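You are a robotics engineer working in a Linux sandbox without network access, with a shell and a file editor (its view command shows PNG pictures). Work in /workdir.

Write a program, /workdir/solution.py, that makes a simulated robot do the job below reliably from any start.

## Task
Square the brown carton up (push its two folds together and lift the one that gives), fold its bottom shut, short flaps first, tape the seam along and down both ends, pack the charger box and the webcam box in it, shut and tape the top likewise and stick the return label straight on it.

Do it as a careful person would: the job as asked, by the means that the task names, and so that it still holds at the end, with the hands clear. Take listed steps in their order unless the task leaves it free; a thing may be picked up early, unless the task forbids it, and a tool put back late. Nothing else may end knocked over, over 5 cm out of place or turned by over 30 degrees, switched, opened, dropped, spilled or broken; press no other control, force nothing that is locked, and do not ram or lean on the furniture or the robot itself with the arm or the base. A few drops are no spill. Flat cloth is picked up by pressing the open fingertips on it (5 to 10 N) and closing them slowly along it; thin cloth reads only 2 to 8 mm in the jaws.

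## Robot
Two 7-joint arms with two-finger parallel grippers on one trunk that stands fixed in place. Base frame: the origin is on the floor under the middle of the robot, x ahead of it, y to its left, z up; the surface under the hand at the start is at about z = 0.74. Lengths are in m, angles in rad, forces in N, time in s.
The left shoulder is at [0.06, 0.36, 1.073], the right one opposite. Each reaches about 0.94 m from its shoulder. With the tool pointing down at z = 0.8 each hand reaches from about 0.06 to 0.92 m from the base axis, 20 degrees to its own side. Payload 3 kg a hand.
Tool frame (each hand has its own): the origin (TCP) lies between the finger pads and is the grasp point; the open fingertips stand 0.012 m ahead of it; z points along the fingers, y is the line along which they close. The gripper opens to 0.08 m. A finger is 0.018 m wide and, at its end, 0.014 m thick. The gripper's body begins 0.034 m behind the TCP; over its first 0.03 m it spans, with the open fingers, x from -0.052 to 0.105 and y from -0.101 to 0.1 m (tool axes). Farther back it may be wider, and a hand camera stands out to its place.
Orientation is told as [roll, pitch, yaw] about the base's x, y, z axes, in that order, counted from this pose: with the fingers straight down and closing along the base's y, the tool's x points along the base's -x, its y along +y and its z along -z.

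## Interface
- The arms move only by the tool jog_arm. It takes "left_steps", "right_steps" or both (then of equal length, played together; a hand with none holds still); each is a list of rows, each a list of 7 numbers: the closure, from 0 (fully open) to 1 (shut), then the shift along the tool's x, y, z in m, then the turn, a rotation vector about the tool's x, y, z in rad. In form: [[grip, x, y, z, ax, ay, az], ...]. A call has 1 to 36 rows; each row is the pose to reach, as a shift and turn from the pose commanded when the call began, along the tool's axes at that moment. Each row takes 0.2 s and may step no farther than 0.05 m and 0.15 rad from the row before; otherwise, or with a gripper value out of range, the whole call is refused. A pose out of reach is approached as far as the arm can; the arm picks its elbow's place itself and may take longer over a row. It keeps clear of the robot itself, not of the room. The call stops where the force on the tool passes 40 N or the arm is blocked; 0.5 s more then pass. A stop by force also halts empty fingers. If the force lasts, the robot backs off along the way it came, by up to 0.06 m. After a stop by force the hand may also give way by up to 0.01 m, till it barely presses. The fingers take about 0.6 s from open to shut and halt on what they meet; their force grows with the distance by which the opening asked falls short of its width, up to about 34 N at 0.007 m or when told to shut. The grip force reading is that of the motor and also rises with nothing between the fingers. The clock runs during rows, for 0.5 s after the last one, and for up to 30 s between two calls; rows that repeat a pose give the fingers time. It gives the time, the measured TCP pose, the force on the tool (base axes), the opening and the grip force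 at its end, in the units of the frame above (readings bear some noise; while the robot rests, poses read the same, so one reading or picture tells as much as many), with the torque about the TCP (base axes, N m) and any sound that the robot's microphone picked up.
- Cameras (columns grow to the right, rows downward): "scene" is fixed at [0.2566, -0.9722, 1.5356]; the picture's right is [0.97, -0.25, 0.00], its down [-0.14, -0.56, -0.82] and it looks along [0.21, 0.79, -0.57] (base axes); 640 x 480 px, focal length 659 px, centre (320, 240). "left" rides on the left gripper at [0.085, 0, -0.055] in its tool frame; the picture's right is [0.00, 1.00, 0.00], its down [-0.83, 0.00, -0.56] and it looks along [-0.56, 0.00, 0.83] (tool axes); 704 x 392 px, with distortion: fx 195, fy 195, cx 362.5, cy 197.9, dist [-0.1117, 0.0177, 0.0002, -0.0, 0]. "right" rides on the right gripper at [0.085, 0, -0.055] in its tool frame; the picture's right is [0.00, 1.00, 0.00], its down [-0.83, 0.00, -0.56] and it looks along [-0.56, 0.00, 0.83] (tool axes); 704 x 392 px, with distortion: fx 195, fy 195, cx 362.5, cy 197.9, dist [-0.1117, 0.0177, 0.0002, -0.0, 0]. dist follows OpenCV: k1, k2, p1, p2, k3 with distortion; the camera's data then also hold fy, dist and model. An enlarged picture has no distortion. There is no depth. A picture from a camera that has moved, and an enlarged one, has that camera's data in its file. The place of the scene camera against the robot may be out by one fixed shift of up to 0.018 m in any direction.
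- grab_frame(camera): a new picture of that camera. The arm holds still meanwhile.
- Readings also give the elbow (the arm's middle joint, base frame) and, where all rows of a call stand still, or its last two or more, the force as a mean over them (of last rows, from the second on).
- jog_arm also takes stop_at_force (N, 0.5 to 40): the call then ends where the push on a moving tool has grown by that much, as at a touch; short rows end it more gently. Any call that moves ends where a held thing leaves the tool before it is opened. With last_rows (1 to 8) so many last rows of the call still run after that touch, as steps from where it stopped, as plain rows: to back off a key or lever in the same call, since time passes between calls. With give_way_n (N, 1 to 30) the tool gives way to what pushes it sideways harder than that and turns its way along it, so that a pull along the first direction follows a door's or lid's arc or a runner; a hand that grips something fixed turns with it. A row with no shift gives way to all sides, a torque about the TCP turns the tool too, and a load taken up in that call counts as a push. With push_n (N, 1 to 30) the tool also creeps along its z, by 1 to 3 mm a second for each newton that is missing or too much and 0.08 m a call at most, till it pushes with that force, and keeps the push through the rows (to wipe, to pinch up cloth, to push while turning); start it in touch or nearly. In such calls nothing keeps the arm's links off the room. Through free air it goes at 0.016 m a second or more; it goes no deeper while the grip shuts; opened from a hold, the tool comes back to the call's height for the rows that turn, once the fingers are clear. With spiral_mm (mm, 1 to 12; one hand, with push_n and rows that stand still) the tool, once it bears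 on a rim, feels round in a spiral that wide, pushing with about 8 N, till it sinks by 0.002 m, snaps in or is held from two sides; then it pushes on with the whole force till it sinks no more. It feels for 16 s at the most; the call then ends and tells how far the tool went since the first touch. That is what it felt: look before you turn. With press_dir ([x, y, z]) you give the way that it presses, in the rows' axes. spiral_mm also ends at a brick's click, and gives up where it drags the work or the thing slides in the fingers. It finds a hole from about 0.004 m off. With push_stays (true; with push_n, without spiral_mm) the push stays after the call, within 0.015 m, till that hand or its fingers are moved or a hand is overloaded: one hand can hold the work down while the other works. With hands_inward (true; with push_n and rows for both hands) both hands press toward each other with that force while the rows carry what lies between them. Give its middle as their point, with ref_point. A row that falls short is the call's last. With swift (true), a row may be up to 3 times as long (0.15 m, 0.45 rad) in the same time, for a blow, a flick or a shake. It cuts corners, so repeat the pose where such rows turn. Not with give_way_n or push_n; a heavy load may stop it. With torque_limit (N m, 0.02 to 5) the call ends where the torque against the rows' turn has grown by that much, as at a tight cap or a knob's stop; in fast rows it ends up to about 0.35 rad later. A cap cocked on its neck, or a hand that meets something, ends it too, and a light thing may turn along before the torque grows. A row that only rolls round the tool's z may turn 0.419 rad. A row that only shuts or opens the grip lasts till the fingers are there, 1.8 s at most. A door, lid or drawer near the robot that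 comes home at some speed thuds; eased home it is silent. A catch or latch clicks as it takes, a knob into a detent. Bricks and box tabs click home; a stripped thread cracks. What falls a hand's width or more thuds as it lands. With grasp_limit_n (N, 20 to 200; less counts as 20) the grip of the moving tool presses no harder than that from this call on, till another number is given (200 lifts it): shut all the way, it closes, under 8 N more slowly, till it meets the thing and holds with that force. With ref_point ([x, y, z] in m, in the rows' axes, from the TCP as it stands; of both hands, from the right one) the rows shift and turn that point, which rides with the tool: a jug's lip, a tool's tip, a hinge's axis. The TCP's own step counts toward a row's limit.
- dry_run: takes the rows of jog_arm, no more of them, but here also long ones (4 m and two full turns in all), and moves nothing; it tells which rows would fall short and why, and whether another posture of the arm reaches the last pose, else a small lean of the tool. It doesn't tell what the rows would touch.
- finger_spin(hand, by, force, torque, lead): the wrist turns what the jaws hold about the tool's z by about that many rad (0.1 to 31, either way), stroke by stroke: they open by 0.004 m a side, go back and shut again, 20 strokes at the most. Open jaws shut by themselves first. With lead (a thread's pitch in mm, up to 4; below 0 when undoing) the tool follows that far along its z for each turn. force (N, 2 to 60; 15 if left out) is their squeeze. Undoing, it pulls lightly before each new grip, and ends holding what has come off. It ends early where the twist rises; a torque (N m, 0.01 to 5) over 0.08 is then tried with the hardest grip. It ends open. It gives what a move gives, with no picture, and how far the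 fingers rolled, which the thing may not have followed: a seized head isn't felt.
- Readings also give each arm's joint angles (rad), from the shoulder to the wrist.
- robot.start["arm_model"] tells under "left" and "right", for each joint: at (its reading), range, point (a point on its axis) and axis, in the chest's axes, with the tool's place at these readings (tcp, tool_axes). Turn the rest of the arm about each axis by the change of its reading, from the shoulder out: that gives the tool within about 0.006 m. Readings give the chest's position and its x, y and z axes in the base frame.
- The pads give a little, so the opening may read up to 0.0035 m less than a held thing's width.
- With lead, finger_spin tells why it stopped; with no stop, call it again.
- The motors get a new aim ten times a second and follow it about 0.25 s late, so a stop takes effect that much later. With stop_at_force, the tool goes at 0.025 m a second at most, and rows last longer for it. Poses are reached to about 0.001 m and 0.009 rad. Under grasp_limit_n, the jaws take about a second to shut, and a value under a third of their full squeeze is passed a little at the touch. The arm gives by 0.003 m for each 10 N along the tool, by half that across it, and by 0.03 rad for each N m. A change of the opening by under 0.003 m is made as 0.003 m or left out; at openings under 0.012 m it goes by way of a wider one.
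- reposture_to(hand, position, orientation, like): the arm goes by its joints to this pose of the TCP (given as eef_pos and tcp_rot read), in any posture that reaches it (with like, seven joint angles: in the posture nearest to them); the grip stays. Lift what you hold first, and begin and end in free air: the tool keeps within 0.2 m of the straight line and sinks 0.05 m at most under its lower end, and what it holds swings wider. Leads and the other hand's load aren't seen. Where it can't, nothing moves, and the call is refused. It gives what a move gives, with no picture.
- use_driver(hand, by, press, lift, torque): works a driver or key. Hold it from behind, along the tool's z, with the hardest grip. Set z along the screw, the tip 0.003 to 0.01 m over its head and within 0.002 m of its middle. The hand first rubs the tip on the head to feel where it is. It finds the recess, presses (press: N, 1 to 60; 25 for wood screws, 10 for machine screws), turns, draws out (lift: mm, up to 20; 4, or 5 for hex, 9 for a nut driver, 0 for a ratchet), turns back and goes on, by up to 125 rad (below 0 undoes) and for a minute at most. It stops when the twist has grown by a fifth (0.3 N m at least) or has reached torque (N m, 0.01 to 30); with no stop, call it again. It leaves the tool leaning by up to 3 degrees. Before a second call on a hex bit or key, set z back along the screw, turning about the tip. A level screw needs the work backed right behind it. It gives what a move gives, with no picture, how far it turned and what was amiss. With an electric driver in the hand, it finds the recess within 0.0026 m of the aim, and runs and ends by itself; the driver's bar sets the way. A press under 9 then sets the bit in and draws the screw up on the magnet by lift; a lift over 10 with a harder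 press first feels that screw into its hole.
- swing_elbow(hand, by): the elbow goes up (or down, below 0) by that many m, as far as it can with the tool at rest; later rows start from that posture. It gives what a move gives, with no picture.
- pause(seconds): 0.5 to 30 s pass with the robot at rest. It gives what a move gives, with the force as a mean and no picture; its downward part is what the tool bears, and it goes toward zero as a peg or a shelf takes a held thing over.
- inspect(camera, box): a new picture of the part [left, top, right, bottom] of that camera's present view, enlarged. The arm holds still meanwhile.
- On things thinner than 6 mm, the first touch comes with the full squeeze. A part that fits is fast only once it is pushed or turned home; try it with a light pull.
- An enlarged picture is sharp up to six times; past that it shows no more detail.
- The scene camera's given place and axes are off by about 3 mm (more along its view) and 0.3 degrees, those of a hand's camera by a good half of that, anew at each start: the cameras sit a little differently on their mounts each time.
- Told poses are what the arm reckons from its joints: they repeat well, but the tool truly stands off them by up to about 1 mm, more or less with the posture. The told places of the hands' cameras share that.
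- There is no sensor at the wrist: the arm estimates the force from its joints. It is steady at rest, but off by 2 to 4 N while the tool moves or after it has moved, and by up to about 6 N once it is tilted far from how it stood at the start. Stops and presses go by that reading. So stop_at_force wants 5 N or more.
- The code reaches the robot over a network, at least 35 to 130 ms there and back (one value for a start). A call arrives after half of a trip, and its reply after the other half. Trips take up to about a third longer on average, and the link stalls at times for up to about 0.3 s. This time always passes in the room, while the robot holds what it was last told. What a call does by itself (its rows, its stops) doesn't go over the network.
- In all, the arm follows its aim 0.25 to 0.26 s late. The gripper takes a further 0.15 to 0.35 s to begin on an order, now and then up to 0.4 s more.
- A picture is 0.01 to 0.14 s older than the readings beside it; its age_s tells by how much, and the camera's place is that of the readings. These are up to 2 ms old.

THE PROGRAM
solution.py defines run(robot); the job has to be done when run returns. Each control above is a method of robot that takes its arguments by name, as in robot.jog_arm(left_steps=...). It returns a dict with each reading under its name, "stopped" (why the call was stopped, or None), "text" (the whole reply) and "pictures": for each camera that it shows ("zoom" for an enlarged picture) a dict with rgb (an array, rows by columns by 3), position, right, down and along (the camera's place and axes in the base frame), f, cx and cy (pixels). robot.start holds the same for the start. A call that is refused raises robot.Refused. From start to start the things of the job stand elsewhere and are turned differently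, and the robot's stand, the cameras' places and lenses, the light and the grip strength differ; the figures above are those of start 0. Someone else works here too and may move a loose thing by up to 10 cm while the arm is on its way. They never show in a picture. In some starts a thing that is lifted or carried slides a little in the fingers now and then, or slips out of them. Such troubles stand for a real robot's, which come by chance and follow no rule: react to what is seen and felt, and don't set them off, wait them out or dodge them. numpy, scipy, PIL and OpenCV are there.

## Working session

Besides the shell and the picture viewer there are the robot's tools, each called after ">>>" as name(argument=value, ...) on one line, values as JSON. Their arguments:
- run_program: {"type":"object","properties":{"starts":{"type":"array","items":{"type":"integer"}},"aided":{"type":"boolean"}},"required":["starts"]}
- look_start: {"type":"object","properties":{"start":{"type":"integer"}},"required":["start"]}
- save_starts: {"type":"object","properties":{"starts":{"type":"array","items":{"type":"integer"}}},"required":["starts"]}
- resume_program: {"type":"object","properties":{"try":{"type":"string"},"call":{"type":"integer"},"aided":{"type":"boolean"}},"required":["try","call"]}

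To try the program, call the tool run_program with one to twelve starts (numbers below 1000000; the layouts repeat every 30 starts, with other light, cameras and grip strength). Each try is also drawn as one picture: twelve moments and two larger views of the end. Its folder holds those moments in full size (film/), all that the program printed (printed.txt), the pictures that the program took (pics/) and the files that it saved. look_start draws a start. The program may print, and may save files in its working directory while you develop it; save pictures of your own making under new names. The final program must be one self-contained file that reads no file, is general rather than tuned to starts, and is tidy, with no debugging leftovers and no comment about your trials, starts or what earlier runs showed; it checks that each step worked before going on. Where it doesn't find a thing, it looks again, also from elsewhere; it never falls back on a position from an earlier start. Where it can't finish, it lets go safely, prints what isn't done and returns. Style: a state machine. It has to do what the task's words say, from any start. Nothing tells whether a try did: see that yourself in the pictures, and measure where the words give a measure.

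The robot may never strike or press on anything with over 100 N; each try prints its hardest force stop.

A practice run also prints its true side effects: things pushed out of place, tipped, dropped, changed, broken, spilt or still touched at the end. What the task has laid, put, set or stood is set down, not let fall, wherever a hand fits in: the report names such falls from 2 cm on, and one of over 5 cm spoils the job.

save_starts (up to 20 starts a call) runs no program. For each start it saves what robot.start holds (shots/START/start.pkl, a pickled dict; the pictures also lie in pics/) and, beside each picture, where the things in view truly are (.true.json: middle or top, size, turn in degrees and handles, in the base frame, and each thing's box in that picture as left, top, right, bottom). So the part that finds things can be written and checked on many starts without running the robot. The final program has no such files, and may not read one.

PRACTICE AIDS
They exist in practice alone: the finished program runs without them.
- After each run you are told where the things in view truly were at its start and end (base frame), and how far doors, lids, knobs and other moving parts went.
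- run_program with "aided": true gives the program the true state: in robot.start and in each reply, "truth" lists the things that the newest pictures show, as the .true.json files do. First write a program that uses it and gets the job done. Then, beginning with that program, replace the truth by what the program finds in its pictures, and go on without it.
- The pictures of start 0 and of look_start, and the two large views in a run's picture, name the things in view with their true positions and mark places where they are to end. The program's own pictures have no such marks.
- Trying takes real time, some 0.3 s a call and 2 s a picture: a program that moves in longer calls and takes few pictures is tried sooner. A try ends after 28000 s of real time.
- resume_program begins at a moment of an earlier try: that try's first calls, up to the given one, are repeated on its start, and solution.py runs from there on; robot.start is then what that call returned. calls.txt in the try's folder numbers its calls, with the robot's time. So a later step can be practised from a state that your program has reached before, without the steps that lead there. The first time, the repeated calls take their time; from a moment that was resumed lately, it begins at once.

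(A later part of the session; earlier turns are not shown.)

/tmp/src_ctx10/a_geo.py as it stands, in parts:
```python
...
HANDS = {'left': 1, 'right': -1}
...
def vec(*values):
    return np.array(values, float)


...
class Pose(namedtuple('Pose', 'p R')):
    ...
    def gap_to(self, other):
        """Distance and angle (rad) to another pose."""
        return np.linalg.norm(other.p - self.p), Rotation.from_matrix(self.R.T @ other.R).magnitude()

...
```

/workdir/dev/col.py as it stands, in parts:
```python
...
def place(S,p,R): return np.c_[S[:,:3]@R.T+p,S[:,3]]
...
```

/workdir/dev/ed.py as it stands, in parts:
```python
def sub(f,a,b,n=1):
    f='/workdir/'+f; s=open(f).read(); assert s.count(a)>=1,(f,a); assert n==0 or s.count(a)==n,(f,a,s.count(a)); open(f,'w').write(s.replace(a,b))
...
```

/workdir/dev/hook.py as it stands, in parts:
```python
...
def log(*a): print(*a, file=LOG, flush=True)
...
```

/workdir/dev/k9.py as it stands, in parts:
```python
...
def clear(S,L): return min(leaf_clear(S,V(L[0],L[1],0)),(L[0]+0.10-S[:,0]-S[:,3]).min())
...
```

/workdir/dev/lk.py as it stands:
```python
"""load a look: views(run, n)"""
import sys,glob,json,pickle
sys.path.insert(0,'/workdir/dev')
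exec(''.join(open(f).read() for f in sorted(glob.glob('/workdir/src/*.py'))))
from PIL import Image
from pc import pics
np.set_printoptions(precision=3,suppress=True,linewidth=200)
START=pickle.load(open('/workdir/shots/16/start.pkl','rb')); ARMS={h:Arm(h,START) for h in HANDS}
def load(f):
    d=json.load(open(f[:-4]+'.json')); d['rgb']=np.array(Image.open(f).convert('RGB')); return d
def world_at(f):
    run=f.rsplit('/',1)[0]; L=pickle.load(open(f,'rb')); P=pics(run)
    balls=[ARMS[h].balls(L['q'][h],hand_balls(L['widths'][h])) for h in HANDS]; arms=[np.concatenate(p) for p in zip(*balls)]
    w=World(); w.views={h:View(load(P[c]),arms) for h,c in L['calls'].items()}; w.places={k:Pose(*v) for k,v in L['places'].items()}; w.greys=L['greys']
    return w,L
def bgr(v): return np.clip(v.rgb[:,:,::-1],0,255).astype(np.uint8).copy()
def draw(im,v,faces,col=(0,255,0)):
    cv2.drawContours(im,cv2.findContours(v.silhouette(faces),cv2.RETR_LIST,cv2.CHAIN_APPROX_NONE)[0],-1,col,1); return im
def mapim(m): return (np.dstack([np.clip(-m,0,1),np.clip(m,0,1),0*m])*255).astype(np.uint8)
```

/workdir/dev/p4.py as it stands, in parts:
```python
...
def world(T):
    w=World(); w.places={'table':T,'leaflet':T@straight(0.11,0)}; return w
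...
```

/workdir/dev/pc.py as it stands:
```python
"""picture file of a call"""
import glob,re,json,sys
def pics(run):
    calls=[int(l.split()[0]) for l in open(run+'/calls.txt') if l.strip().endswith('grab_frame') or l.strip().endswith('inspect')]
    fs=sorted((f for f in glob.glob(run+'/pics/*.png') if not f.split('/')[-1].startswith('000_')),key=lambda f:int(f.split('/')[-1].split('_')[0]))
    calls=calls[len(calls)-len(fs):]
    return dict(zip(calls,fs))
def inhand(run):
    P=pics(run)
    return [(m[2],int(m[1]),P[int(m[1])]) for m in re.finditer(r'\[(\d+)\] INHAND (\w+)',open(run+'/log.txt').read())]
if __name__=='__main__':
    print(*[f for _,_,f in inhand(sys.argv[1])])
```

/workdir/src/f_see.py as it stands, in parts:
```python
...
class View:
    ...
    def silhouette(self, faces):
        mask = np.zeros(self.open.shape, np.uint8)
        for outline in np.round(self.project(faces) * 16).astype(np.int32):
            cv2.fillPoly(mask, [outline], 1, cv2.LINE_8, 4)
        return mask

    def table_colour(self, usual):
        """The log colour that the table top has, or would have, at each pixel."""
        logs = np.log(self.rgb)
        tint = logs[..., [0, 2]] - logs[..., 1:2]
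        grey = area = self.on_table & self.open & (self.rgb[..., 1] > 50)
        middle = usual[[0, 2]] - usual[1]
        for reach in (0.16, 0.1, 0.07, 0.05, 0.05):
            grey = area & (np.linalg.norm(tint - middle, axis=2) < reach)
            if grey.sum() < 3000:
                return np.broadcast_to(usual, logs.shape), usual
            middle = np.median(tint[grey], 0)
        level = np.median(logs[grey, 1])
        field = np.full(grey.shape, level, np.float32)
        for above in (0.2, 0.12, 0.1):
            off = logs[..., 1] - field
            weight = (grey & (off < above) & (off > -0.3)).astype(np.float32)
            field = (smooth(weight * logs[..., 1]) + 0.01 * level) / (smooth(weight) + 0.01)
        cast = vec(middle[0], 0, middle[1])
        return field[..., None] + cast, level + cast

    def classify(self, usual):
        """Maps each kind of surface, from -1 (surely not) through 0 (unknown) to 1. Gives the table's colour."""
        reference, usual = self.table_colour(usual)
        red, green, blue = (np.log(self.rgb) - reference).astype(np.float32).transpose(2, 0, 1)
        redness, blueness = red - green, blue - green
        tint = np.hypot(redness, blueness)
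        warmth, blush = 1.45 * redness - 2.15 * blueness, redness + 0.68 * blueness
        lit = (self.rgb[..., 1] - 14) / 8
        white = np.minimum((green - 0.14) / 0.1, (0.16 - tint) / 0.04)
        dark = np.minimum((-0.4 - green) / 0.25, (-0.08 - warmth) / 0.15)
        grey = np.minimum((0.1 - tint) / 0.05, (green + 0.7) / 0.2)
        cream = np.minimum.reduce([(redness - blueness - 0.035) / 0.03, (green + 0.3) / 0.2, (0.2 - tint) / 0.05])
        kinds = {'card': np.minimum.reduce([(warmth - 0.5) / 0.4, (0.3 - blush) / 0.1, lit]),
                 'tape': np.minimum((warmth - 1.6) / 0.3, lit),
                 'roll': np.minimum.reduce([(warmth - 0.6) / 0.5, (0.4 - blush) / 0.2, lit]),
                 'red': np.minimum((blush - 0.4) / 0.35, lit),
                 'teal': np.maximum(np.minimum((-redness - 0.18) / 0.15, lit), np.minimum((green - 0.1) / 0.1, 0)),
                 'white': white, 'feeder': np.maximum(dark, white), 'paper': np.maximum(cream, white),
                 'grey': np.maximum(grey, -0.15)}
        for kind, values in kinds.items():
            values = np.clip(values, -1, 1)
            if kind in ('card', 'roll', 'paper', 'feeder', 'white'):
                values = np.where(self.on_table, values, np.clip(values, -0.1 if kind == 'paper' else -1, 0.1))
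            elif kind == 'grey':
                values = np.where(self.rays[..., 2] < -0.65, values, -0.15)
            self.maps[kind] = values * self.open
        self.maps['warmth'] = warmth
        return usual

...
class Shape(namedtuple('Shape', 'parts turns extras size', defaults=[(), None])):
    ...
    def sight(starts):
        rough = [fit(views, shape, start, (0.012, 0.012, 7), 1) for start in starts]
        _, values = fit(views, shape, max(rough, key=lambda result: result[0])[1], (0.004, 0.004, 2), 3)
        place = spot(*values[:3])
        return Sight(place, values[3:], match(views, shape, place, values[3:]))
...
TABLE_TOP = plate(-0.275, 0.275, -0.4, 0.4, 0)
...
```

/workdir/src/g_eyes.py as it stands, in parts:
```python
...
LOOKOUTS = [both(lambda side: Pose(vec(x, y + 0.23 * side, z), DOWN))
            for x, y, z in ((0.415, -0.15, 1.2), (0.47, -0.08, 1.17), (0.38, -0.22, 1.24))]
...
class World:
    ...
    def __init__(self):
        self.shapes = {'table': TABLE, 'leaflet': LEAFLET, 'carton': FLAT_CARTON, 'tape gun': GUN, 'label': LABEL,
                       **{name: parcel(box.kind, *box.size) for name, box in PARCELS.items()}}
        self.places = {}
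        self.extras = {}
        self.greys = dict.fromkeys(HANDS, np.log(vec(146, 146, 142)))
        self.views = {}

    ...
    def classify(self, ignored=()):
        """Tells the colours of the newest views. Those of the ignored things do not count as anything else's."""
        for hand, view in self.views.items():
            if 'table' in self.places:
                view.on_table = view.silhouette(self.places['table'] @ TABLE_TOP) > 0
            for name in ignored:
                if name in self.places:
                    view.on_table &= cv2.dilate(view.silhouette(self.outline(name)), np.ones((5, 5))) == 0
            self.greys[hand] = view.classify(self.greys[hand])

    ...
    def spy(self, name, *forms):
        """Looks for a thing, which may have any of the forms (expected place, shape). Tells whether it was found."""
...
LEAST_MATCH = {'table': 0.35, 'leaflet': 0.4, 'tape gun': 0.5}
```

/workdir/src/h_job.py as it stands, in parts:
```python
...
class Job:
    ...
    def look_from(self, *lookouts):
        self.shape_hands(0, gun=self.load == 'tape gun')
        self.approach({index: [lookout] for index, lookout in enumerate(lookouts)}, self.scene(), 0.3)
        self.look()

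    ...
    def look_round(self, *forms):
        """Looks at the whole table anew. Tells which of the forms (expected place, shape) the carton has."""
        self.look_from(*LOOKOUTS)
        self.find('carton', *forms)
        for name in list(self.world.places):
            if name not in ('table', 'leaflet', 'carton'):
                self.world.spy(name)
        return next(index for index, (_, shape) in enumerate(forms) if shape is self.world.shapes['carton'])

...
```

```bash
cd /workdir; cat > /tmp/t3.py <<'E'
exec(open('/workdir/dev/lk.py').read())
import os
for d in ('runs/070_start60','runs/070_start82'):
  for f in sorted(glob.glob(d+'/look_*.pkl')):
    w,L=world_at(f)
    w.classify()
    out=f[-7:-4]
    for h,v in w.views.items():
        logs=np.log(v.rgb)
        hs=np.median(logs[345:385,250:470].reshape(-1,3),0)
        g=w.greys[h]
        t=lambda a: a[[0,2]]-a[1]
        out+=f' | {h[0]} {t(hs)} {np.exp(hs[1]):.0f} tab {t(g)} {np.exp(g[1]):.0f}'
    print(out)
E
python /tmp/t3.py | cut -c1-130 | awk 'NR%2==1'
```

```text
006 | l [ 0.01  -0.024] 140 tab [-0.012 -0.024] 143 | r [ 0.009 -0.031] 153 tab [-0.008 -0.032] 155
028 | l [ 0.027 -0.097] 126 tab [-0.013 -0.023] 153 | r [ 0.038 -0.087] 145 tab [-0.007 -0.035] 154
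067 | l [-0.006 -0.004] 179 tab [-0.011 -0.028] 108 | r [ 0.001 -0.013] 210 tab [-0.006 -0.035] 124
104 | l [ 0.002 -0.016] 143 tab [-0.013 -0.022] 138 | r [ 0.016 -0.041] 136 tab [-0.003 -0.035] 150
134 | l [ 0.044 -0.075] 85 tab [-0.015 -0.022] 140 | r [ 0.031 -0.097] 149 tab [-0.006 -0.033] 153
155 | r [ 0.045 -0.077] 115 tab [-0.005 -0.037] 155
172 | l [ 0.011 -0.069] 136 tab [-0.012 -0.026] 137
262 | r [ 0.049 -0.088] 103 tab [-0.006 -0.035] 147
289 | l [-0.008 -0.002] 225 tab [-0.01  -0.026] 147 | r [ 0.    -0.004] 256 tab [-0.006 -0.034] 175
321 | l [ 0.012 -0.032] 114 tab [-0.014 -0.023] 130 | r [ 0.021 -0.05 ] 118 tab [-0.006 -0.035] 140
344 | l [ 0.025 -0.072] 93 tab [-0.016 -0.019] 153 | r [ 0.027 -0.091] 155 tab [-0.01  -0.029] 165
378 | l [ 0.009 -0.024] 139 tab [-0.014 -0.023] 151 | r [ 0.009 -0.031] 155 tab [-0.007 -0.033] 163
405 | l [ 0.01  -0.025] 142 tab [-0.014 -0.023] 155 | r [ 0.009 -0.032] 153 tab [-0.007 -0.034] 160
433 | l [ 0.037 -0.089] 82 tab [-0.016 -0.021] 158 | r [ 0.021 -0.092] 148 tab [-0.01  -0.029] 158
454 | r [ 0.056 -0.106] 110 tab [-0.007 -0.033] 160
470 | l [ 0.013 -0.068] 141 tab [-0.012 -0.026] 164
565 | r [ 0.055 -0.102] 107 tab [-0.007 -0.033] 156
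584 | l [ 0.034 -0.12 ] 107 tab [-0.012 -0.03 ] 123
602 | l [ 0.011 -0.06 ] 147 tab [-0.01  -0.035] 119 | r [ 0.053 -0.122] 118 tab [-0.006 -0.039] 165
006 | l [ 0.03  -0.029] 167 tab [ 0.006 -0.011] 159 | r [ 0.018 -0.024] 168 tab [-0.002 -0.009] 158
036 | l [ 0.051 -0.065] 123 tab [ 0.005 -0.008] 151 | r [ 0.042 -0.052] 144 tab [-0.    -0.013] 167
074 | l [ 0.021 -0.021] 164 tab [ 0.009 -0.014] 123 | r [0.003 0.013] 221 tab [ 0.003 -0.011] 155
106 | l [ 0.029 -0.036] 169 tab [ 0.008 -0.011] 156 | r [ 0.017 -0.027] 151 tab [ 0.002 -0.013] 149
137 | l [ 0.057 -0.073] 109 tab [ 0.005 -0.007] 165 | r [ 0.027 -0.066] 163 tab [-0.002 -0.006] 168
158 | r [ 0.046 -0.076] 117 tab [-0.003 -0.008] 164
175 | l [ 0.041 -0.053] 140 tab [ 0.007 -0.013] 151
257 | r [ 0.029 -0.049] 148 tab [ 0.001 -0.016] 164
280 | l [ 0.013 -0.002] 190 tab [ 0.005 -0.012] 132 | r [0.005 0.007] 222 tab [-0.005 -0.006] 157
320 | l [ 0.033 -0.034] 143 tab [ 0.007 -0.011] 150 | r [ 0.026 -0.043] 146 tab [-0.001 -0.011] 171
343 | l [ 0.053 -0.066] 101 tab [ 0.004 -0.007] 158 | r [ 0.034 -0.074] 152 tab [-0.008 -0.001] 159
375 | l [ 0.03  -0.028] 169 tab [ 0.004 -0.009] 165 | r [ 0.018 -0.025] 178 tab [-0.002 -0.009] 169
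399 | l [ 0.03  -0.028] 169 tab [ 0.005 -0.01 ] 164 | r [ 0.018 -0.024] 166 tab [-0.002 -0.01 ] 156
426 | l [ 0.061 -0.084] 97 tab [ 0.001 -0.006] 169 | r [ 0.027 -0.071] 160 tab [-0.008 -0.001] 176
447 | r [ 0.054 -0.095] 122 tab [-0.004 -0.006] 166
463 | l [ 0.04 -0.05] 143 tab [ 0.007 -0.013] 161
558 | r [ 0.06  -0.093] 121 tab [-0.004 -0.006] 165
578 | l [ 0.047 -0.105] 122 tab [ 0.006 -0.015] 141
596 | l [ 0.032 -0.059] 152 tab [ 0.01  -0.022] 125 | r [ 0.064 -0.114] 117 tab [-0.002 -0.015] 163
617 | l [ 0.032 -0.056] 161 tab [ 0.009 -0.02 ] 134 | r [ 0.06  -0.107] 122 tab [-0.001 -0.016] 166
```

```bash
cd /workdir; python - <<'E'
import sys; sys.path.insert(0,'dev')
from ed import *
sub('src/f_see.py','''    def table_colour(self, usual):
''','''    def housing_colour(self):
        """The log colour of the gripper's own housing. Over a bare top it is nearly that of the table."""
        return np.median(np.log(self.rgb[345:385, 250:470]), (0, 1)) + vec(0.03, 0.05, 0.05)

    def table_colour(self, usual):
''')
sub('src/f_see.py','for reach in (0.16, 0.1, 0.07, 0.05, 0.05):','for reach in (0.06, 0.05, 0.05):')
sub('src/g_eyes.py',"""        self.greys = dict.fromkeys(HANDS, np.log(vec(146, 146, 142)))
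""","""        self.greys = {}
""")
sub('src/g_eyes.py',"""                view.on_table = view.silhouette(self.places['table'] @ TABLE_TOP) > 0
""","""                view.on_table = view.silhouette(self.places['table'] @ TABLE_TOP) > 0
            else:
                self.greys[hand] = view.housing_colour()
""")
sub('src/h_job.py',"""        self.look_from(*LOOKOUTS)
        for name in self.world.shapes:
""","""        self.look_from(*LOOKOUTS)
        self.world.places.clear()
        for name in self.world.shapes:
""")
E
cat dev/ed.py; cat > /tmp/t4.py <<'E'
exec(open('/workdir/dev/lk.py').read())
import os
for d in sys.argv[1:]:
    w,L=world_at(sorted(glob.glob(d+'/look_*.pkl'))[0]); w.places={}
    out=d[5:]
    for name in w.shapes:
        s=w.sight(name,w.shapes[name],None); ok=w.spy(name)
        out+=f' | {name[:5]} {s.match:.2f}'+('' if ok else ' FAIL')+f' {s.place.p[:2]} {s.place.yaw:.0f}'
    print(out)
E
python /tmp/t4.py runs/070_start72 runs/070_start85 runs/070_start60 runs/070_start81 runs/067_start53
```

```text
def sub(f,a,b,n=1):
    f='/workdir/'+f; s=open(f).read(); assert s.count(a)>=1,(f,a); assert n==0 or s.count(a)==n,(f,a,s.count(a)); open(f,'w').write(s.replace(a,b))
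def between(f,a,b,new):
    f='/workdir/'+f; s=open(f).read(); i=s.index(a); j=s.index(b,i) if b else len(s); open(f,'w').write(s[:i]+new+s[j:])
070_start72 | table 0.51 [ 0.576 -0.225] 0 | leafl 0.75 [ 0.683 -0.283] -0 | carto 0.93 [ 0.498 -0.238] -7 | tape  0.77 [ 0.389 -0.513] 0 | label 0.91 [0.557 0.075] 13 | charg 0.94 [0.384 0.122] 8 | webca 0.89 [0.435 0.017] 144
070_start85 | table 0.44 [ 0.522 -0.226] 0 | leafl 0.68 [ 0.596 -0.218] -5 | carto 0.98 [ 0.375 -0.259] 8 | tape  0.79 [ 0.371 -0.554] 1 | label 0.82 [0.648 0.081] -1 | charg 0.95 [0.307 0.07 ] 120 | webca 0.84 [0.487 0.054] 167
070_start60 | table 0.52 [ 0.623 -0.133] 0 | leafl 0.89 [ 0.732 -0.134] 0 | carto 0.97 [ 0.524 -0.113] 22 | tape  0.77 [ 0.464 -0.415] 2 | label 0.84 [0.715 0.167] -3 | charg 0.81 [0.448 0.169] 93 | webca 0.81 [0.602 0.148] 52
070_start81 | table 0.51 [ 0.622 -0.183] 0 | leafl 0.92 [ 0.737 -0.19 ] -1 | carto 0.93 [ 0.502 -0.198] -18 | tape  0.78 [ 0.445 -0.485] -1 | label 0.84 [0.745 0.117] 7 | charg 0.79 [0.472 0.127] 65 | webca 0.87 [0.605 0.096] -8
067_start53 | table 0.46 [ 0.661 -0.215] -45 | leafl 0.82 [ 0.739 -0.302] -44 | carto 0.97 [ 0.577 -0.111] -45 | tape  0.78 [ 0.324 -0.321] -38 | label 0.78 [ 0.847 -0.009] -48 | charg 0.95 [0.724 0.162] 39 | webca 0.87 [0.804 0.095] 130
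```

```bash
cd /workdir; cat > /tmp/t5.py <<'E'
exec(open('/workdir/dev/lk.py').read())
load0=load
for d in sys.argv[1:]:
  ref=None
  for gain in ((0,0,0),(0.2,0,-0.2),(-0.2,0,0.18),(-0.1,0.05,-0.1),(0.1,-0.05,0.1),(-.35,-.35,-.35),(.25,.25,.25),(0.35,0.17,0)):
    def load(f):
        p=load0(f); p['rgb']=np.clip(p['rgb']*np.exp(gain),0,255).astype(np.uint8); return p
    w,L=world_at(sorted(glob.glob(d+'/look_*.pkl'))[0]); w.places={}
    out=f'{d[9:]} {str(gain):22s}'
    for name in w.shapes:
        s=w.sight(name,w.shapes[name],None)
        ok=s.match>=LEAST_MATCH.get(name,0.55)
        if ok: w.places[name]=s.place; w.extras[name]=s.extras
        out+=f' | {name[:5]} {s.match:.2f}'+('' if ok else ' FAIL')
        if ref and s.place: out+=f' {1000*s.place.gap_to(ref[name])[0]:.0f}mm'
        if name=='table' and not ok: break
    ref=ref or dict(w.places)
    print(out,flush=True)
E
(OMP_NUM_THREADS=1 python /tmp/t5.py runs/070_start60 runs/070_start81 > /tmp/o1 &  OMP_NUM_THREADS=1 python /tmp/t5.py runs/067_start37 runs/051_start34 > /tmp/o2; wait); cat /tmp/o1 /tmp/o2
```

```text
start60 (0, 0, 0)              | table 0.52 | leafl 0.89 | carto 0.97 | tape  0.77 | label 0.84 | charg 0.81 | webca 0.81
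start60 (0.2, 0, -0.2)         | table 0.52 1mm | leafl 0.89 0mm | carto 0.97 0mm | tape  0.77 1mm | label 0.84 0mm | charg 0.81 0mm | webca 0.81 0mm
start60 (-0.2, 0, 0.18)        | table 0.52 0mm | leafl 0.89 1mm | carto 0.97 0mm | tape  0.77 1mm | label 0.83 0mm | charg 0.81 0mm | webca 0.81 0mm
start60 (-0.1, 0.05, -0.1)     | table 0.52 0mm | leafl 0.89 2mm | carto 0.97 0mm | tape  0.77 0mm | label 0.85 0mm | charg 0.81 0mm | webca 0.81 1mm
start60 (0.1, -0.05, 0.1)      | table 0.52 0mm | leafl 0.90 1mm | carto 0.97 0mm | tape  0.77 1mm | label 0.84 0mm | charg 0.81 0mm | webca 0.81 0mm
start60 (-0.35, -0.35, -0.35)  | table 0.52 1mm | leafl 0.89 1mm | carto 0.97 0mm | tape  0.77 1mm | label 0.84 1mm | charg 0.80 0mm | webca 0.81 0mm
start60 (0.25, 0.25, 0.25)     | table 0.52 3mm | leafl 0.89 0mm | carto 0.97 0mm | tape  0.77 1mm | label 0.84 0mm | charg 0.81 0mm | webca 0.81 0mm
start60 (0.35, 0.17, 0)        | table 0.50 0mm | leafl 0.84 2mm | carto 0.97 2mm | tape  0.77 0mm | label 0.00 FAIL | charg 0.81 0mm | webca 0.82 0mm
start81 (0, 0, 0)              | table 0.51 | leafl 0.92 | carto 0.93 | tape  0.78 | label 0.84 | charg 0.79 | webca 0.87
start81 (0.2, 0, -0.2)         | table 0.49 0mm | leafl 0.80 2mm | carto 0.93 0mm | tape  0.78 0mm | label 0.55 FAIL 1mm | charg 0.64 0mm | webca 0.87 0mm
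start81 (-0.2, 0, 0.18)        | table 0.49 0mm | leafl 0.92 1mm | carto 0.93 2mm | tape  0.78 0mm | label 0.69 1mm | charg 0.76 1mm | webca 0.87 0mm
start81 (-0.1, 0.05, -0.1)     | table 0.51 0mm | leafl 0.92 0mm | carto 0.93 0mm | tape  0.78 0mm | label 0.84 1mm | charg 0.80 0mm | webca 0.87 0mm
start81 (0.1, -0.05, 0.1)      | table 0.51 0mm | leafl 0.91 1mm | carto 0.93 1mm | tape  0.78 0mm | label 0.84 1mm | charg 0.79 0mm | webca 0.87 1mm
start81 (-0.35, -0.35, -0.35)  | table 0.51 1mm | leafl 0.92 1mm | carto 0.93 0mm | tape  0.78 0mm | label 0.84 1mm | charg 0.80 1mm | webca 0.87 1mm
start81 (0.25, 0.25, 0.25)     | table 0.51 0mm | leafl 0.00 FAIL 105mm | carto 0.93 1mm | tape  0.78 1mm | label 0.00 FAIL | charg 0.00 FAIL | webca 0.80 0mm
start81 (0.35, 0.17, 0)        | table 0.45 0mm | leafl 0.00 FAIL 86mm | carto 0.93 2mm | tape  0.78 0mm | label 0.00 FAIL | charg 0.25 FAIL 389mm | webca 0.88 1mm
start37 (0, 0, 0)              | table 0.47 | leafl 0.86 | carto 0.88 | tape  0.73 | label 0.82 | charg 0.75 | webca 0.84
start37 (0.2, 0, -0.2)         | table 0.47 0mm | leafl 0.87 3mm | carto 0.88 0mm | tape  0.73 0mm | label 0.82 1mm | charg 0.75 0mm | webca 0.84 2mm
start37 (-0.2, 0, 0.18)        | table 0.47 1mm | leafl 0.86 0mm | carto 0.88 2mm | tape  0.73 0mm | label 0.81 1mm | charg 0.75 0mm | webca 0.84 0mm
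start37 (-0.1, 0.05, -0.1)     | table 0.47 0mm | leafl 0.85 0mm | carto 0.88 0mm | tape  0.73 0mm | label 0.82 1mm | charg 0.75 0mm | webca 0.83 2mm
start37 (0.1, -0.05, 0.1)      | table 0.47 1mm | leafl 0.87 3mm | carto 0.89 2mm | tape  0.73 1mm | label 0.82 2mm | charg 0.75 0mm | webca 0.83 2mm
start37 (-0.35, -0.35, -0.35)  | table 0.47 0mm | leafl 0.87 3mm | carto 0.88 2mm | tape  0.73 0mm | label 0.81 1mm | charg 0.75 0mm | webca 0.84 2mm
start37 (0.25, 0.25, 0.25)     | table 0.47 1mm | leafl 0.87 3mm | carto 0.88 2mm | tape  0.73 1mm | label 0.80 0mm | charg 0.75 0mm | webca 0.83 1mm
start37 (0.35, 0.17, 0)        | table 0.46 0mm | leafl 0.85 3mm | carto 0.89 1mm | tape  0.73 0mm | label 0.00 FAIL | charg 0.71 5mm | webca 0.85 1mm
start34 (0, 0, 0)              | table 0.53 | leafl 0.89 | carto 0.92 | tape  0.79 | label 0.87 | charg 0.91 | webca 0.81
start34 (0.2, 0, -0.2)         | table 0.51 0mm | leafl 0.86 1mm | carto 0.92 0mm | tape  0.79 0mm | label 0.00 FAIL | charg 0.53 FAIL 0mm | webca 0.81 1mm
start34 (-0.2, 0, 0.18)        | table 0.53 0mm | leafl 0.89 0mm | carto 0.92 1mm | tape  0.79 0mm | label 0.86 1mm | charg 0.91 0mm | webca 0.81 1mm
start34 (-0.1, 0.05, -0.1)     | table 0.53 1mm | leafl 0.89 1mm | carto 0.92 0mm | tape  0.79 0mm | label 0.87 0mm | charg 0.91 0mm | webca 0.81 0mm
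start34 (0.1, -0.05, 0.1)      | table 0.52 0mm | leafl 0.89 1mm | carto 0.92 0mm | tape  0.79 0mm | label 0.87 0mm | charg 0.90 1mm | webca 0.81 0mm
start34 (-0.35, -0.35, -0.35)  | table 0.53 0mm | leafl 0.89 0mm | carto 0.92 0mm | tape  0.79 0mm | label 0.87 0mm | charg 0.90 1mm | webca 0.81 0mm
start34 (0.25, 0.25, 0.25)     | table 0.53 0mm | leafl 0.60 6mm | carto 0.92 1mm | tape  0.79 1mm | label 0.86 1mm | charg 0.00 FAIL | webca 0.80 1mm
start34 (0.35, 0.17, 0)        | table 0.47 2mm | leafl 0.31 FAIL 24mm | carto 0.92 1mm | tape  0.80 1mm | label 0.00 FAIL | charg 0.00 FAIL | webca 0.81 1mm
```

```bash
cd /workdir; grep -n "" runs/070_start80/log.txt | sed -n '/== take_gun/,$p' | grep -v "^.*plan\|route" | awk '/== take_gun/{c++} c>=2' | head -50 | cut -c1-220; cat runs/070_start80/printed.txt | head
```

```text
608:[448] == take_gun t=781.5
611:  [449] rep left FL[-1.0, -0.7, 0.4] FR[-1.9, -1.8, 0.6] w 0.0 0.0  
612:  [450] rep left FL[-0.6, -0.5, -0.2] FR[-2.7, -1.5, 2.8] w 0.0 0.0  
613:  [451] rep left FL[-0.4, 0.6, -0.7] FR[-2.3, -1.5, 1.8] w 0.0 0.0  
614:  [452] rep left FL[-0.5, 0.2, 1.1] FR[-2.2, -2.1, 3.3] w 0.0 0.0  
615:  [453] rep right FL[0.8, -0.6, -0.4] FR[-0.8, 0.7, 3.7] w 0.0 0.0  
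616:  [454] rep right FL[-0.9, -0.5, 1.4] FR[-2.7, -0.2, 3.8] w 0.0 0.0  
617:  [455] rep right FL[-0.7, 0.0, 0.3] FR[0.8, -2.1, 2.1] w 0.0 0.0  
618:  [456] rep right FL[-1.9, -0.8, 0.4] FR[-2.3, -0.6, 3.5] w 0.0 0.0  
619:  [457] rep right FL[-1.4, -0.3, 0.0] FR[-0.4, -0.5, 0.9] w 0.0 0.0  
620:  [458] rep right FL[-1.2, -0.3, 0.1] FR[-1.0, 2.1, -2.7] w 0.0 0.0  
621:  [459] jog R FL[-1.4, -0.2, 0.2] FR[-0.7, 1.5, -3.2] w 0.0 0.0  
622:  [460] jog R FL[-1.3, -0.2, 0.3] FR[-0.7, 1.5, -3.1] w 0.0 0.056  
623:  [461] spy tape gun m=0.92 [ 0.362 -0.504] -5.0 ex=[] moved [2. 0.] 1.9
624:  [462] jog R FL[0.0, -0.2, 1.0] FR[-0.2, 0.4, -1.5] w 0.0 0.056  
625:  [463] jog R FL[-0.7, -0.1, 1.7] FR[-0.8, 0.0, -0.1] w 0.0 0.056  
626:  [464] jog R FL[-0.6, -0.2, 1.6] FR[-0.2, -1.2, -0.1] w 0.0 0.022  
627:  grip force 26.1 0.022
628:  [465] jog R FL[1.2, -1.2, 2.3] FR[-1.5, 0.3, -3.9] w 0.0 0.0217  
629:  [466] jog R FL[-0.6, -0.5, -0.4] FR[1.3, 0.2, -4.6] w 0.0 0.0217  
630:[466] == check_grip t=812.8
633:  [467] rep left FL[-0.2, -0.7, 0.5] FR[-0.6, 0.3, -2.5] w 0.0 0.0217  
634:  [468] rep left FL[-0.3, -0.5, 0.9] FR[0.4, 1.6, -3.3] w 0.0 0.0217  
635:  [469] rep right FL[0.0, 1.0, 1.6] FR[-1.7, 1.4, 0.1] w 0.0 0.0 thud stopped (right hand): the held thing left the tool; the commanded pose is now the measured one
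636:[469] TROUBLE <run_path>.Trouble: a change of posture was stopped: stopped (right hand): the held thing left the tool; the commanded pose is now the measured one
637:  [470] jog L FL[-0.3, -1.6, 1.0] FR[-1.4, 0.3, 2.6] w 0.0563 0.0  
638:  [471] jog R FL[-0.3, -1.7, 1.0] FR[-1.4, 0.2, 2.7] w 0.0563 0.056  
639:  [472] jog LR FL[-1.2, 0.0, 0.4] FR[-1.4, 2.0, -0.7] w 0.0563 0.056  
640:[472] == take_gun t=825.1
643:  [473] rep left FL[0.3, 0.7, 0.8] FR[-1.2, -0.2, -0.2] w 0.0563 0.056  
644:  [474] rep left FL[0.7, -0.4, 0.7] FR[-0.5, 0.1, 0.8] w 0.0563 0.056  
645:  [475] rep right FL[-0.1, 0.8, 0.2] FR[-1.4, 0.0, 1.0] w 0.0563 0.056  
646:  [476] rep right FL[-0.2, 0.2, 0.6] FR[-0.8, -0.1, 0.3] w 0.0563 0.056  
647:  [477] jog R FL[-0.2, 0.1, 0.6] FR[-0.9, -0.3, 0.2] w 0.0563 0.056  
648:  [478] jog R FL[-0.1, 0.1, 0.6] FR[-1.0, -0.4, 0.2] w 0.0563 0.056  
649:  [479] spy tape gun m=0.00 [ 1.17  -0.938] -4.3 ex=[] moved [ 843. -363.] 0.7
652:  [480] rep left FL[-0.1, -0.7, 1.6] FR[-1.4, 1.1, -0.9] w 0.0563 0.056  
653:  [481] rep left FL[0.0, 0.4, -0.9] FR[-0.7, 1.4, 0.2] w 0.0563 0.056  
654:  [482] rep right FL[-1.1, 0.1, -0.5] FR[-0.7, 0.3, 1.8] w 0.0563 0.056  
655:  [483] rep right FL[0.3, 0.1, 0.4] FR[-1.8, 2.3, 1.1] w 0.0563 0.056  
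656:  [484] rep right FL[0.1, 0.7, 0.7] FR[-2.0, -0.9, 0.8] w 0.0563 0.056  
657:  [485] rep right FL[-0.2, -0.4, 0.1] FR[0.9, 0.2, -0.5] w 0.0563 0.056  
658:  [486] jog LR FL[-0.1, -0.8, 0.8] FR[2.9, 0.4, 0.2] w 0.0563 0.056  
659:  [488] spy tape gun m=0.00 [ 3.435 -3.794] -25.5 ex=[] moved [ 3347. -3012.] -20.6
662:  [489] rep left FL[-0.2, 0.5, 0.9] FR[1.4, 0.2, -0.2] w 0.0563 0.056  
663:  [490] rep left FL[-0.4, -0.8, 1.2] FR[0.6, 0.2, -1.6] w 0.0563 0.056  
664:  [491] rep right FL[0.4, 1.0, 1.3] FR[-0.7, -1.0, -0.3] w 0.0563 0.056  
665:  [492] rep right FL[0.1, -0.2, 0.8] FR[-0.6, -0.9, 1.3] w 0.0563 0.056  
666:  [493] jog LR FL[0.1, -0.1, 0.8] FR[-0.5, -0.8, 1.4] w 0.0563 0.056  
667:  [495] spy tape gun m=0.00 [ 2.764 -2.521] 36.7 ex=[] moved [ 2568. -1801.] 41.7
469 STOP stopped (right hand): the held thing left the tool; the commanded pose
check_grip: a change of posture was stopped: stopped (right hand): the held thing left the tool; the commanded pose is now the measured one
@ 469 479 not seen tape gun 0.0
488 not seen tape gun 0.0
495 not seen tape gun 0.0
502 not seen tape gun 0.0
take_gun: the tape gun was not found
@ 502 512 not seen tape gun 0.0
521 not seen tape gun 0.0
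528 not seen tape gun 0.0
```

```bash
cd /workdir; python - <<'E'
import sys; sys.path.insert(0,'dev')
from ed import *
sub('src/f_see.py','''        red, green, blue = (np.log(self.rgb) - reference).astype(np.float32).transpose(2, 0, 1)
''','''        logs = (np.log(self.rgb) - reference).astype(np.float32)
        red, green, blue = np.where(self.rgb > 250, logs.max(2, keepdims=True), logs).transpose(2, 0, 1)
''')
E
(OMP_NUM_THREADS=1 python /tmp/t5.py runs/070_start81 > /tmp/o1 &  OMP_NUM_THREADS=1 python /tmp/t5.py runs/051_start34 > /tmp/o2; wait); cat /tmp/o1 /tmp/o2; sed -n 462,472p runs/070_start80/calls.txt | cut -c1-420; grep -n "held gun\|grip force" runs/070_start80/log.txt; cat src/d_moves.py | sed -n '/^GUN_GRIP/,/^def taping/p'
```

```text
start81 (0, 0, 0)              | table 0.51 | leafl 0.92 | carto 0.93 | tape  0.78 | label 0.84 | charg 0.79 | webca 0.87
start81 (0.2, 0, -0.2)         | table 0.51 0mm | leafl 0.89 2mm | carto 0.93 1mm | tape  0.78 1mm | label 0.83 0mm | charg 0.80 0mm | webca 0.87 1mm
start81 (-0.2, 0, 0.18)        | table 0.51 0mm | leafl 0.92 2mm | carto 0.93 0mm | tape  0.78 0mm | label 0.84 0mm | charg 0.79 0mm | webca 0.87 0mm
start81 (-0.1, 0.05, -0.1)     | table 0.51 0mm | leafl 0.92 0mm | carto 0.93 0mm | tape  0.78 0mm | label 0.84 1mm | charg 0.80 0mm | webca 0.87 0mm
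start81 (0.1, -0.05, 0.1)      | table 0.51 0mm | leafl 0.92 1mm | carto 0.93 0mm | tape  0.78 0mm | label 0.84 0mm | charg 0.80 0mm | webca 0.87 0mm
start81 (-0.35, -0.35, -0.35)  | table 0.51 1mm | leafl 0.92 1mm | carto 0.93 0mm | tape  0.78 0mm | label 0.84 1mm | charg 0.80 1mm | webca 0.87 1mm
start81 (0.25, 0.25, 0.25)     | table 0.51 0mm | leafl 0.00 FAIL 97mm | carto 0.93 1mm | tape  0.78 1mm | label 0.00 FAIL | charg 0.00 FAIL | webca 0.80 0mm
start81 (0.35, 0.17, 0)        | table 0.51 0mm | leafl 0.88 1mm | carto 0.93 2mm | tape  0.78 1mm | label 0.83 1mm | charg 0.82 0mm | webca 0.88 1mm
start34 (0, 0, 0)              | table 0.53 | leafl 0.89 | carto 0.92 | tape  0.79 | label 0.87 | charg 0.91 | webca 0.81
start34 (0.2, 0, -0.2)         | table 0.53 1mm | leafl 0.89 0mm | carto 0.92 0mm | tape  0.79 0mm | label 0.86 0mm | charg 0.91 0mm | webca 0.82 2mm
start34 (-0.2, 0, 0.18)        | table 0.53 2mm | leafl 0.89 1mm | carto 0.92 0mm | tape  0.79 0mm | label 0.86 0mm | charg 0.91 0mm | webca 0.81 2mm
start34 (-0.1, 0.05, -0.1)     | table 0.53 1mm | leafl 0.89 1mm | carto 0.92 0mm | tape  0.79 0mm | label 0.87 0mm | charg 0.91 0mm | webca 0.81 0mm
start34 (0.1, -0.05, 0.1)      | table 0.53 0mm | leafl 0.89 1mm | carto 0.92 0mm | tape  0.79 0mm | label 0.87 0mm | charg 0.91 0mm | webca 0.81 0mm
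start34 (-0.35, -0.35, -0.35)  | table 0.53 0mm | leafl 0.89 0mm | carto 0.92 0mm | tape  0.79 0mm | label 0.87 0mm | charg 0.90 1mm | webca 0.81 0mm
start34 (0.25, 0.25, 0.25)     | table 0.53 0mm | leafl 0.66 5mm | carto 0.92 1mm | tape  0.79 0mm | label 0.86 1mm | charg 0.49 FAIL 1mm | webca 0.81 0mm
start34 (0.35, 0.17, 0)        | table 0.53 1mm | leafl 0.86 2mm | carto 0.92 1mm | tape  0.79 0mm | label 0.80 0mm | charg 0.91 1mm | webca 0.82 0mm
462 805.1 s jog_arm
463 807.9 s jog_arm
464 809.6 s jog_arm
465 811.4 s jog_arm
466 812.8 s jog_arm
467 814.8 s reposture_to
468 817.2 s reposture_to
469 818.5 s reposture_to
470 821.0 s jog_arm
471 822.6 s jog_arm
472 825.1 s jog_arm
204:  grip force 26.1 0.022
219:  [173] held gun m=0.78 roller [  2.   0. -10.] c [94. 18. 26.] h [ 2.  0. 30.]
627:  grip force 26.1 0.022
GUN_GRIP = Pose(vec(0.049, 0, ROLLER[2]), leaning(-X, -15))
TAIL, FAR_LEAN = 0.042, 77


def gun_balls(grip):
    """Balls that cover the gun, in the frame of the hand that has that grip on it."""
    roll = [(*ROLL + 0.028 * vec(cosd(angle), sind(angle)), 0.032) for angle in range(0, 360, 60)]
    return np.array([(*grip.inverse() @ vec(x, y, ROLLER[2]), radius)
                     for x, y, radius in [(-0.05, 0, 0.018), (0.21, -0.025, 0.03), *roll]])


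def rolling(along, height, lean):
    """The gun with its roller on the seam's plane and its handle leaning the way it goes (-y)."""
    R = axes(X, sind(lean) * Y - cosd(lean) * Z)
    return Pose(vec(0, along, height) - R @ ROLLER, R)


def showing_gun(top, along, lean):
    """The left camera looks at the edge of the gun in the right hand, and then down on the carton."""
    gun, R = rolling(along, top + 0.08, lean), leaning(Y, lean - 60)
    left = Pose(gun @ vec(0.13, 0.24, ROLLER[2]) - R @ HAND_CAMERA, R)
    return [{'left': pose, 'right': gun @ GUN_GRIP} for pose in (left, Pose(vec(0, 0.05, top + 0.22), leaning(Y, 0)))]


def holding(top):
    """Where the left hand holds the flaps while the tape is started, where it waits, and where it holds at the end."""
    first = with_tips_at(vec(0, -0.032, top), rot(Y, -3) @ leaning(-Y, 1))
    return first, on_seam(0.03, top + 0.06, 0).shifted(-0.19 * X), on_seam(0.075, top, 10)


def taping(top, grip=GUN_GRIP):
```

```bash
cd /workdir; ls runs/070_start80/film; ls runs/070_start80/st_4*; python - <<'E'
import pickle,glob,sys
sys.path.insert(0,'/workdir/dev')
exec(open('/workdir/dev/lk.py').read())
for f in sorted(glob.glob('runs/070_start80/st_4[4-7]*')):
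    d=pickle.load(open(f,'rb')); print(f, d.keys() if hasattr(d,'keys') else type(d))
E
cat dev/hook.py | head -120; sed -n '/^def taping/,/^def peeling/p' src/d_moves.py | head -50
```

```text
00_0s.png
01_37s.png
02_83s.png
03_120s.png
04_170s.png
05_254s.png
06_316s.png
07_431s.png
08_604s.png
09_788s.png
10_875s.png
11_979s.png
runs/070_start80/st_401_check_box.pkl
runs/070_start80/st_408_fold_short.pkl
runs/070_start80/st_421_fold_long.pkl
runs/070_start80/st_448_take_gun.pkl
runs/070_start80/st_466_check_grip.pkl
runs/070_start80/st_472_take_gun.pkl
runs/070_start80/st_448_take_gun.pkl dict_keys(['call', 'state', 'job', 'closure', 'aim', 'world', 'carton'])
runs/070_start80/st_466_check_grip.pkl dict_keys(['call', 'state', 'job', 'closure', 'aim', 'world', 'carton'])
runs/070_start80/st_472_take_gun.pkl dict_keys(['call', 'state', 'job', 'closure', 'aim', 'world', 'carton'])


# ================= dev hook
import pickle, time, traceback, base64
np.set_printoptions(precision=3, suppress=True, linewidth=200)
LOG = open('log.txt', 'w')
def log(*a): print(*a, file=LOG, flush=True)
N = [RESUME['call'] if RESUME else 0]
def short_truth(rep):
    T = {t['name'].replace('brown carton ', '').replace('brown carton', 'front'): t for t in rep.get('truth') or []}
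    return T
def carton_truth(T):
    f = T.get('front'); b = T.get('back wall')
    ang = ' '.join(f"{''.join(w[0] for w in k.split())}={t['now']:.0f}" for k, t in sorted(T.items()) if 'now' in t)
    mid = (np.array(f['centre']) + b['centre']) / 2 if f and b else None
    return f"mid {mid} front {f and (f['centre'], f['yaw'], f['tilt'])} {ang}"
_call = Rig.call
def call(self, control, **a):
    rep = _call(self, control, **a); RIG[0] = self
    N[0] += 1
    if control in ('jog_arm', 'pause', 'reposture_to'):
        R = self.readings
        log(f"  [{N[0]}] {control[:3]} {'L' * ('left_steps' in a)}{'R' * ('right_steps' in a)}{a.get('hand', '')} FL{R['left_wrist_force']} FR{R['right_wrist_force']} w {R['left_width']} {R['right_width']}",
            rep.get('heard') or '', rep['stopped'] or '', *[k for k in rep if 'leant' in k or 'short' in k])
        if rep['stopped'] and 'stop_at_force' not in a or any('leant' in k for k in rep): print(N[0], 'STOP', str(rep['stopped'])[:70], *[k for k in rep if 'leant' in k])
    return rep
Rig.call = call
_look = Job.look
def look(self, hands=HANDS, **k):
    if TRUTH: self.rig.picture('scene')
    n0 = N[0]; _look(self, hands, **k); w = self.world; hands = list(w.views)
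    pickle.dump(dict(calls={h: n0 + 1 + i for i, h in enumerate(hands)}, q=self.rig.postures, widths={h: self.rig.width(h) for h in HANDS}, places={k: tuple(v) for k, v in w.places.items()},
                     greys=w.greys, state=CUR[0], upright=self.upright, carton=w.shapes['carton'].extras, truth=self.rig.readings.get('truth')), open(f'look_{n0 + 1:03d}.pkl', 'wb'))
    if TRUTH: log(f'  [{n0 + 1}] truth', carton_truth(short_truth(self.rig.readings)))
Job.look = look
_locate = locate
def locate(views, shape, area, expected=None):
    s = _locate(views, shape, area, expected); LAST[0] = s
    return s
LAST = [None]; CUR = [None]
_sight = World.sight
def sight(self, name, shape, expected):
    s = _sight(self, name, shape, expected); old = self.places.get(name)
    if s.place is not None:
        d = old and old.inverse() @ s.place
        log(f'  [{N[0]}] spy {name} m={s.match:.2f} {s.place.p[:2]} {s.place.yaw:.1f} ex={np.round(s.extras)}', f'moved {np.round(d.p[:2] * 1e3)} {d.yaw:.1f}' if old else '')
        ims = []
        for v in self.views.values():
            im = np.clip(v.rgb[:, :, ::-1], 0, 255).astype(np.uint8).copy()
            if name != 'table':
                for k, f in shape.parts(*s.extras):
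                    cv2.drawContours(im, cv2.findContours(v.silhouette(s.place @ f), cv2.RETR_LIST, cv2.CHAIN_APPROX_NONE)[0], -1, (0, 255, 0), 1)
            ims.append(im)
        if CUR[0] != 'survey' or s.match < 0.6: cv2.imwrite(f'spy_{N[0]:03d}_{name[:3]}.jpg', np.hstack(ims))
        if d and np.linalg.norm(d.p) > 0.02 and s.match > 0.55: CUR[0] in ('check_box', 'check_square') or print(N[0], CUR[0], name, 'moved', np.round(d.p[:2] * 1e3), round(s.match, 2))
    else: log(f'  [{N[0]}] spy {name} nothing')
    if s.match < LEAST_MATCH.get(name, 0.55) and CUR[0] != 'check_box': print(N[0], 'not seen', name, round(float(s.match), 2))
    return s
World.sight = sight
_grasp = Job.grasp_gun
def grasp_gun(self):
    r = _grasp(self); log('  grip force', self.rig.readings['right_grip_force'], self.rig.width('right')); return r
Job.grasp_gun = grasp_gun
_lhg = locate_held_gun
def locate_held_gun(view, gripped):
    s, m = _lhg(view, gripped); g = [t for t in RIG[0].readings.get('truth') or [] if 'gun' in t['name']]
    f = lambda v: np.round(v * 1e3)
    log(f'  [{N[0]}] held gun m={m:.2f} roller', f(s @ ROLLER - ROLLER), 'c', f(s @ vec(.092, .018, .029)), 'h', f(s @ vec(0, 0, .029)),
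        *(['true c', f(gripped.inverse() @ vec(*g[0]['centre'])), 'h', f(gripped.inverse() @ vec(*g[0]['handles'][0]))] if g else []))
    im = np.clip(view.rgb[:, :, ::-1], 0, 255).astype(np.uint8).copy()
    for k, fa in HELD_GUN: cv2.drawContours(im, cv2.findContours(view.silhouette(gripped @ s @ fa), cv2.RETR_LIST, cv2.CHAIN_APPROX_NONE)[0], -1, (0, 255, 0), 1)
    cv2.imwrite(f'spy_{N[0]:03d}_gun.jpg', im)
    return s, m
RIG = [None]
def _logged(n):
    f = getattr(World, n)
    def g(self, *a):
        r = f(self, *a); log(f'  [{N[0]}] CHECK {n}', a[0] if a and isinstance(a[0], str) else '', r); return r
    setattr(World, n, g)
for _n in ('share', 'taped', 'label_on_lid'): _logged(_n)
_gc = Job.get_clear
def get_clear(self):
    log(f'[{N[0]}] TROUBLE', traceback.format_exc().splitlines()[-1]); print('@', N[0], end=' '); return _gc(self)
Job.get_clear = get_clear
_roll = TapeStroke.roll
def roll(self, *way, **k):
    r = _roll(self, *way, **k); log('@', *(f'{v * 1000:.1f}' for v in way[-1][:2]), round(way[-1][2]), np.round(r[0][1:], 1), *r[1], *[f'w{self.rig.width("right") * 1e3:.1f}'] * (self.rig.width('right') > 0.02205)); return r
TapeStroke.roll = roll
_repose = Rig.repose
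def repose(self, hand, pose, like):
    ok = _repose(self, hand, pose, like)
    if not ok: log('  REFUSED', hand, pose.p, like)
    return ok
Rig.repose = repose
_approach = Job.approach
def approach(self, options, scene, *a):
    key, plan = self.best(options, scene, *a); log(f'  plan {str(key)[:90]} {plan.merit:.2f} {plan.why}')
    return _approach(self, options, scene, *a)
Job.approach = approach
_route = Planner.route
def route(self, *a):
    r = _route(self, *a); log(f'  route {r[0]:.2f}', [h for h, _ in r[1]]); return r
Planner.route = route
_pb = Job.places_by
def places_by(self, c, half, *a):
    t = time.time(); r = _pb(self, c, half, *a)
    if time.time() - t > 0.0 and sys._getframe(2).f_code.co_name != 'merits': log(f'  place[{sys._getframe(1).f_code.co_name}] {r[0]:.2f}', r[1] and (r[1].p[:2], round(r[1].yaw)), f'{time.time() - t:.1f}s')
    return r
import sys
Job.places_by = places_by
def wrap_state(name):
    f = getattr(Job, name)
    def g(self):
        CUR[0] = name; log(f'[{N[0]}] == {name} t={self.rig.readings["clock"]}')
        w = self.world; views, w.views = w.views, {}
        mem = dict(call=N[0], state=name, job={k: v for k, v in vars(self).items() if k not in ('rig', 'planner', 'world', 'fallback')}, closure=self.rig.closure, aim=self.rig.aim,
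                   world={k: v for k, v in vars(w).items() if k != 'shapes'}, carton=NAMES[id(w.shapes['carton'])][1])
        pickle.dump(plain(mem), open(f'st_{N[0]:03d}_{name}.pkl', 'wb')); w.views = views
        if name == UNTIL and (not RESUME or N[0] > RESUME['call']): return None
        return f(self)
def taping(top, grip=GUN_GRIP):
    """The outline of the stroke with the gun."""
    first, aside, last = holding(top)
    way = ((0.15, 0.1, 0, aside), (0.15, 0.1, 0, first.shifted(0.07 * Z)),
           (0.14, -TAIL, 3, first), (0.12, -TAIL, 3, first), (0.12, 0.02, 3, first), (0.1, 0.02, -10, first),
           (0.063, 0.01, -10, first), (0.063, 0.01, -10, aside), (0, 0.01, 10, aside), (-0.09, 0.008, 40, aside),
           (-0.09, 0.008, 40, last), (-0.134, -0.01, 50, last), (-0.13, -0.01, FAR_LEAN, last),
           (-0.12, -TAIL, FAR_LEAN, last), (-0.12, -TAIL, 40, last), (-0.16, -TAIL, 40, last), (-0.18, 0.1, 30, last))
    return [{'left': left, 'right': rolling(along, top + up, lean) @ grip} for along, up, lean, left in way]


def over_ends(top, turn):
    """Where the cameras see the seam and both end walls."""
    return both(lambda side: Pose(vec(0, side * 0.17, top + 0.11), rot(Z, turn * (side < 0)) @ leaning(side * Y, -10)))


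def taking_gun(grip=GUN_GRIP):
    return [{'right': grip.shifted(vec(x, 0, z))} for x, z in ((0.07, 0.14), (0.012, 0.05), (0, 0))]


LABEL_HALF, LABEL_HEIGHT, LABEL_PINCH = vec(0.057, 0.038), 0.075, 0.013


def pitched(ahead, degrees, side):
    """Tool axes with the fingers pointing ahead and that far down, one finger over the other."""
    return axes(cosd(degrees) * ahead - sind(degrees) * Z, side * np.cross(Z, ahead))


def peeling(side):
```

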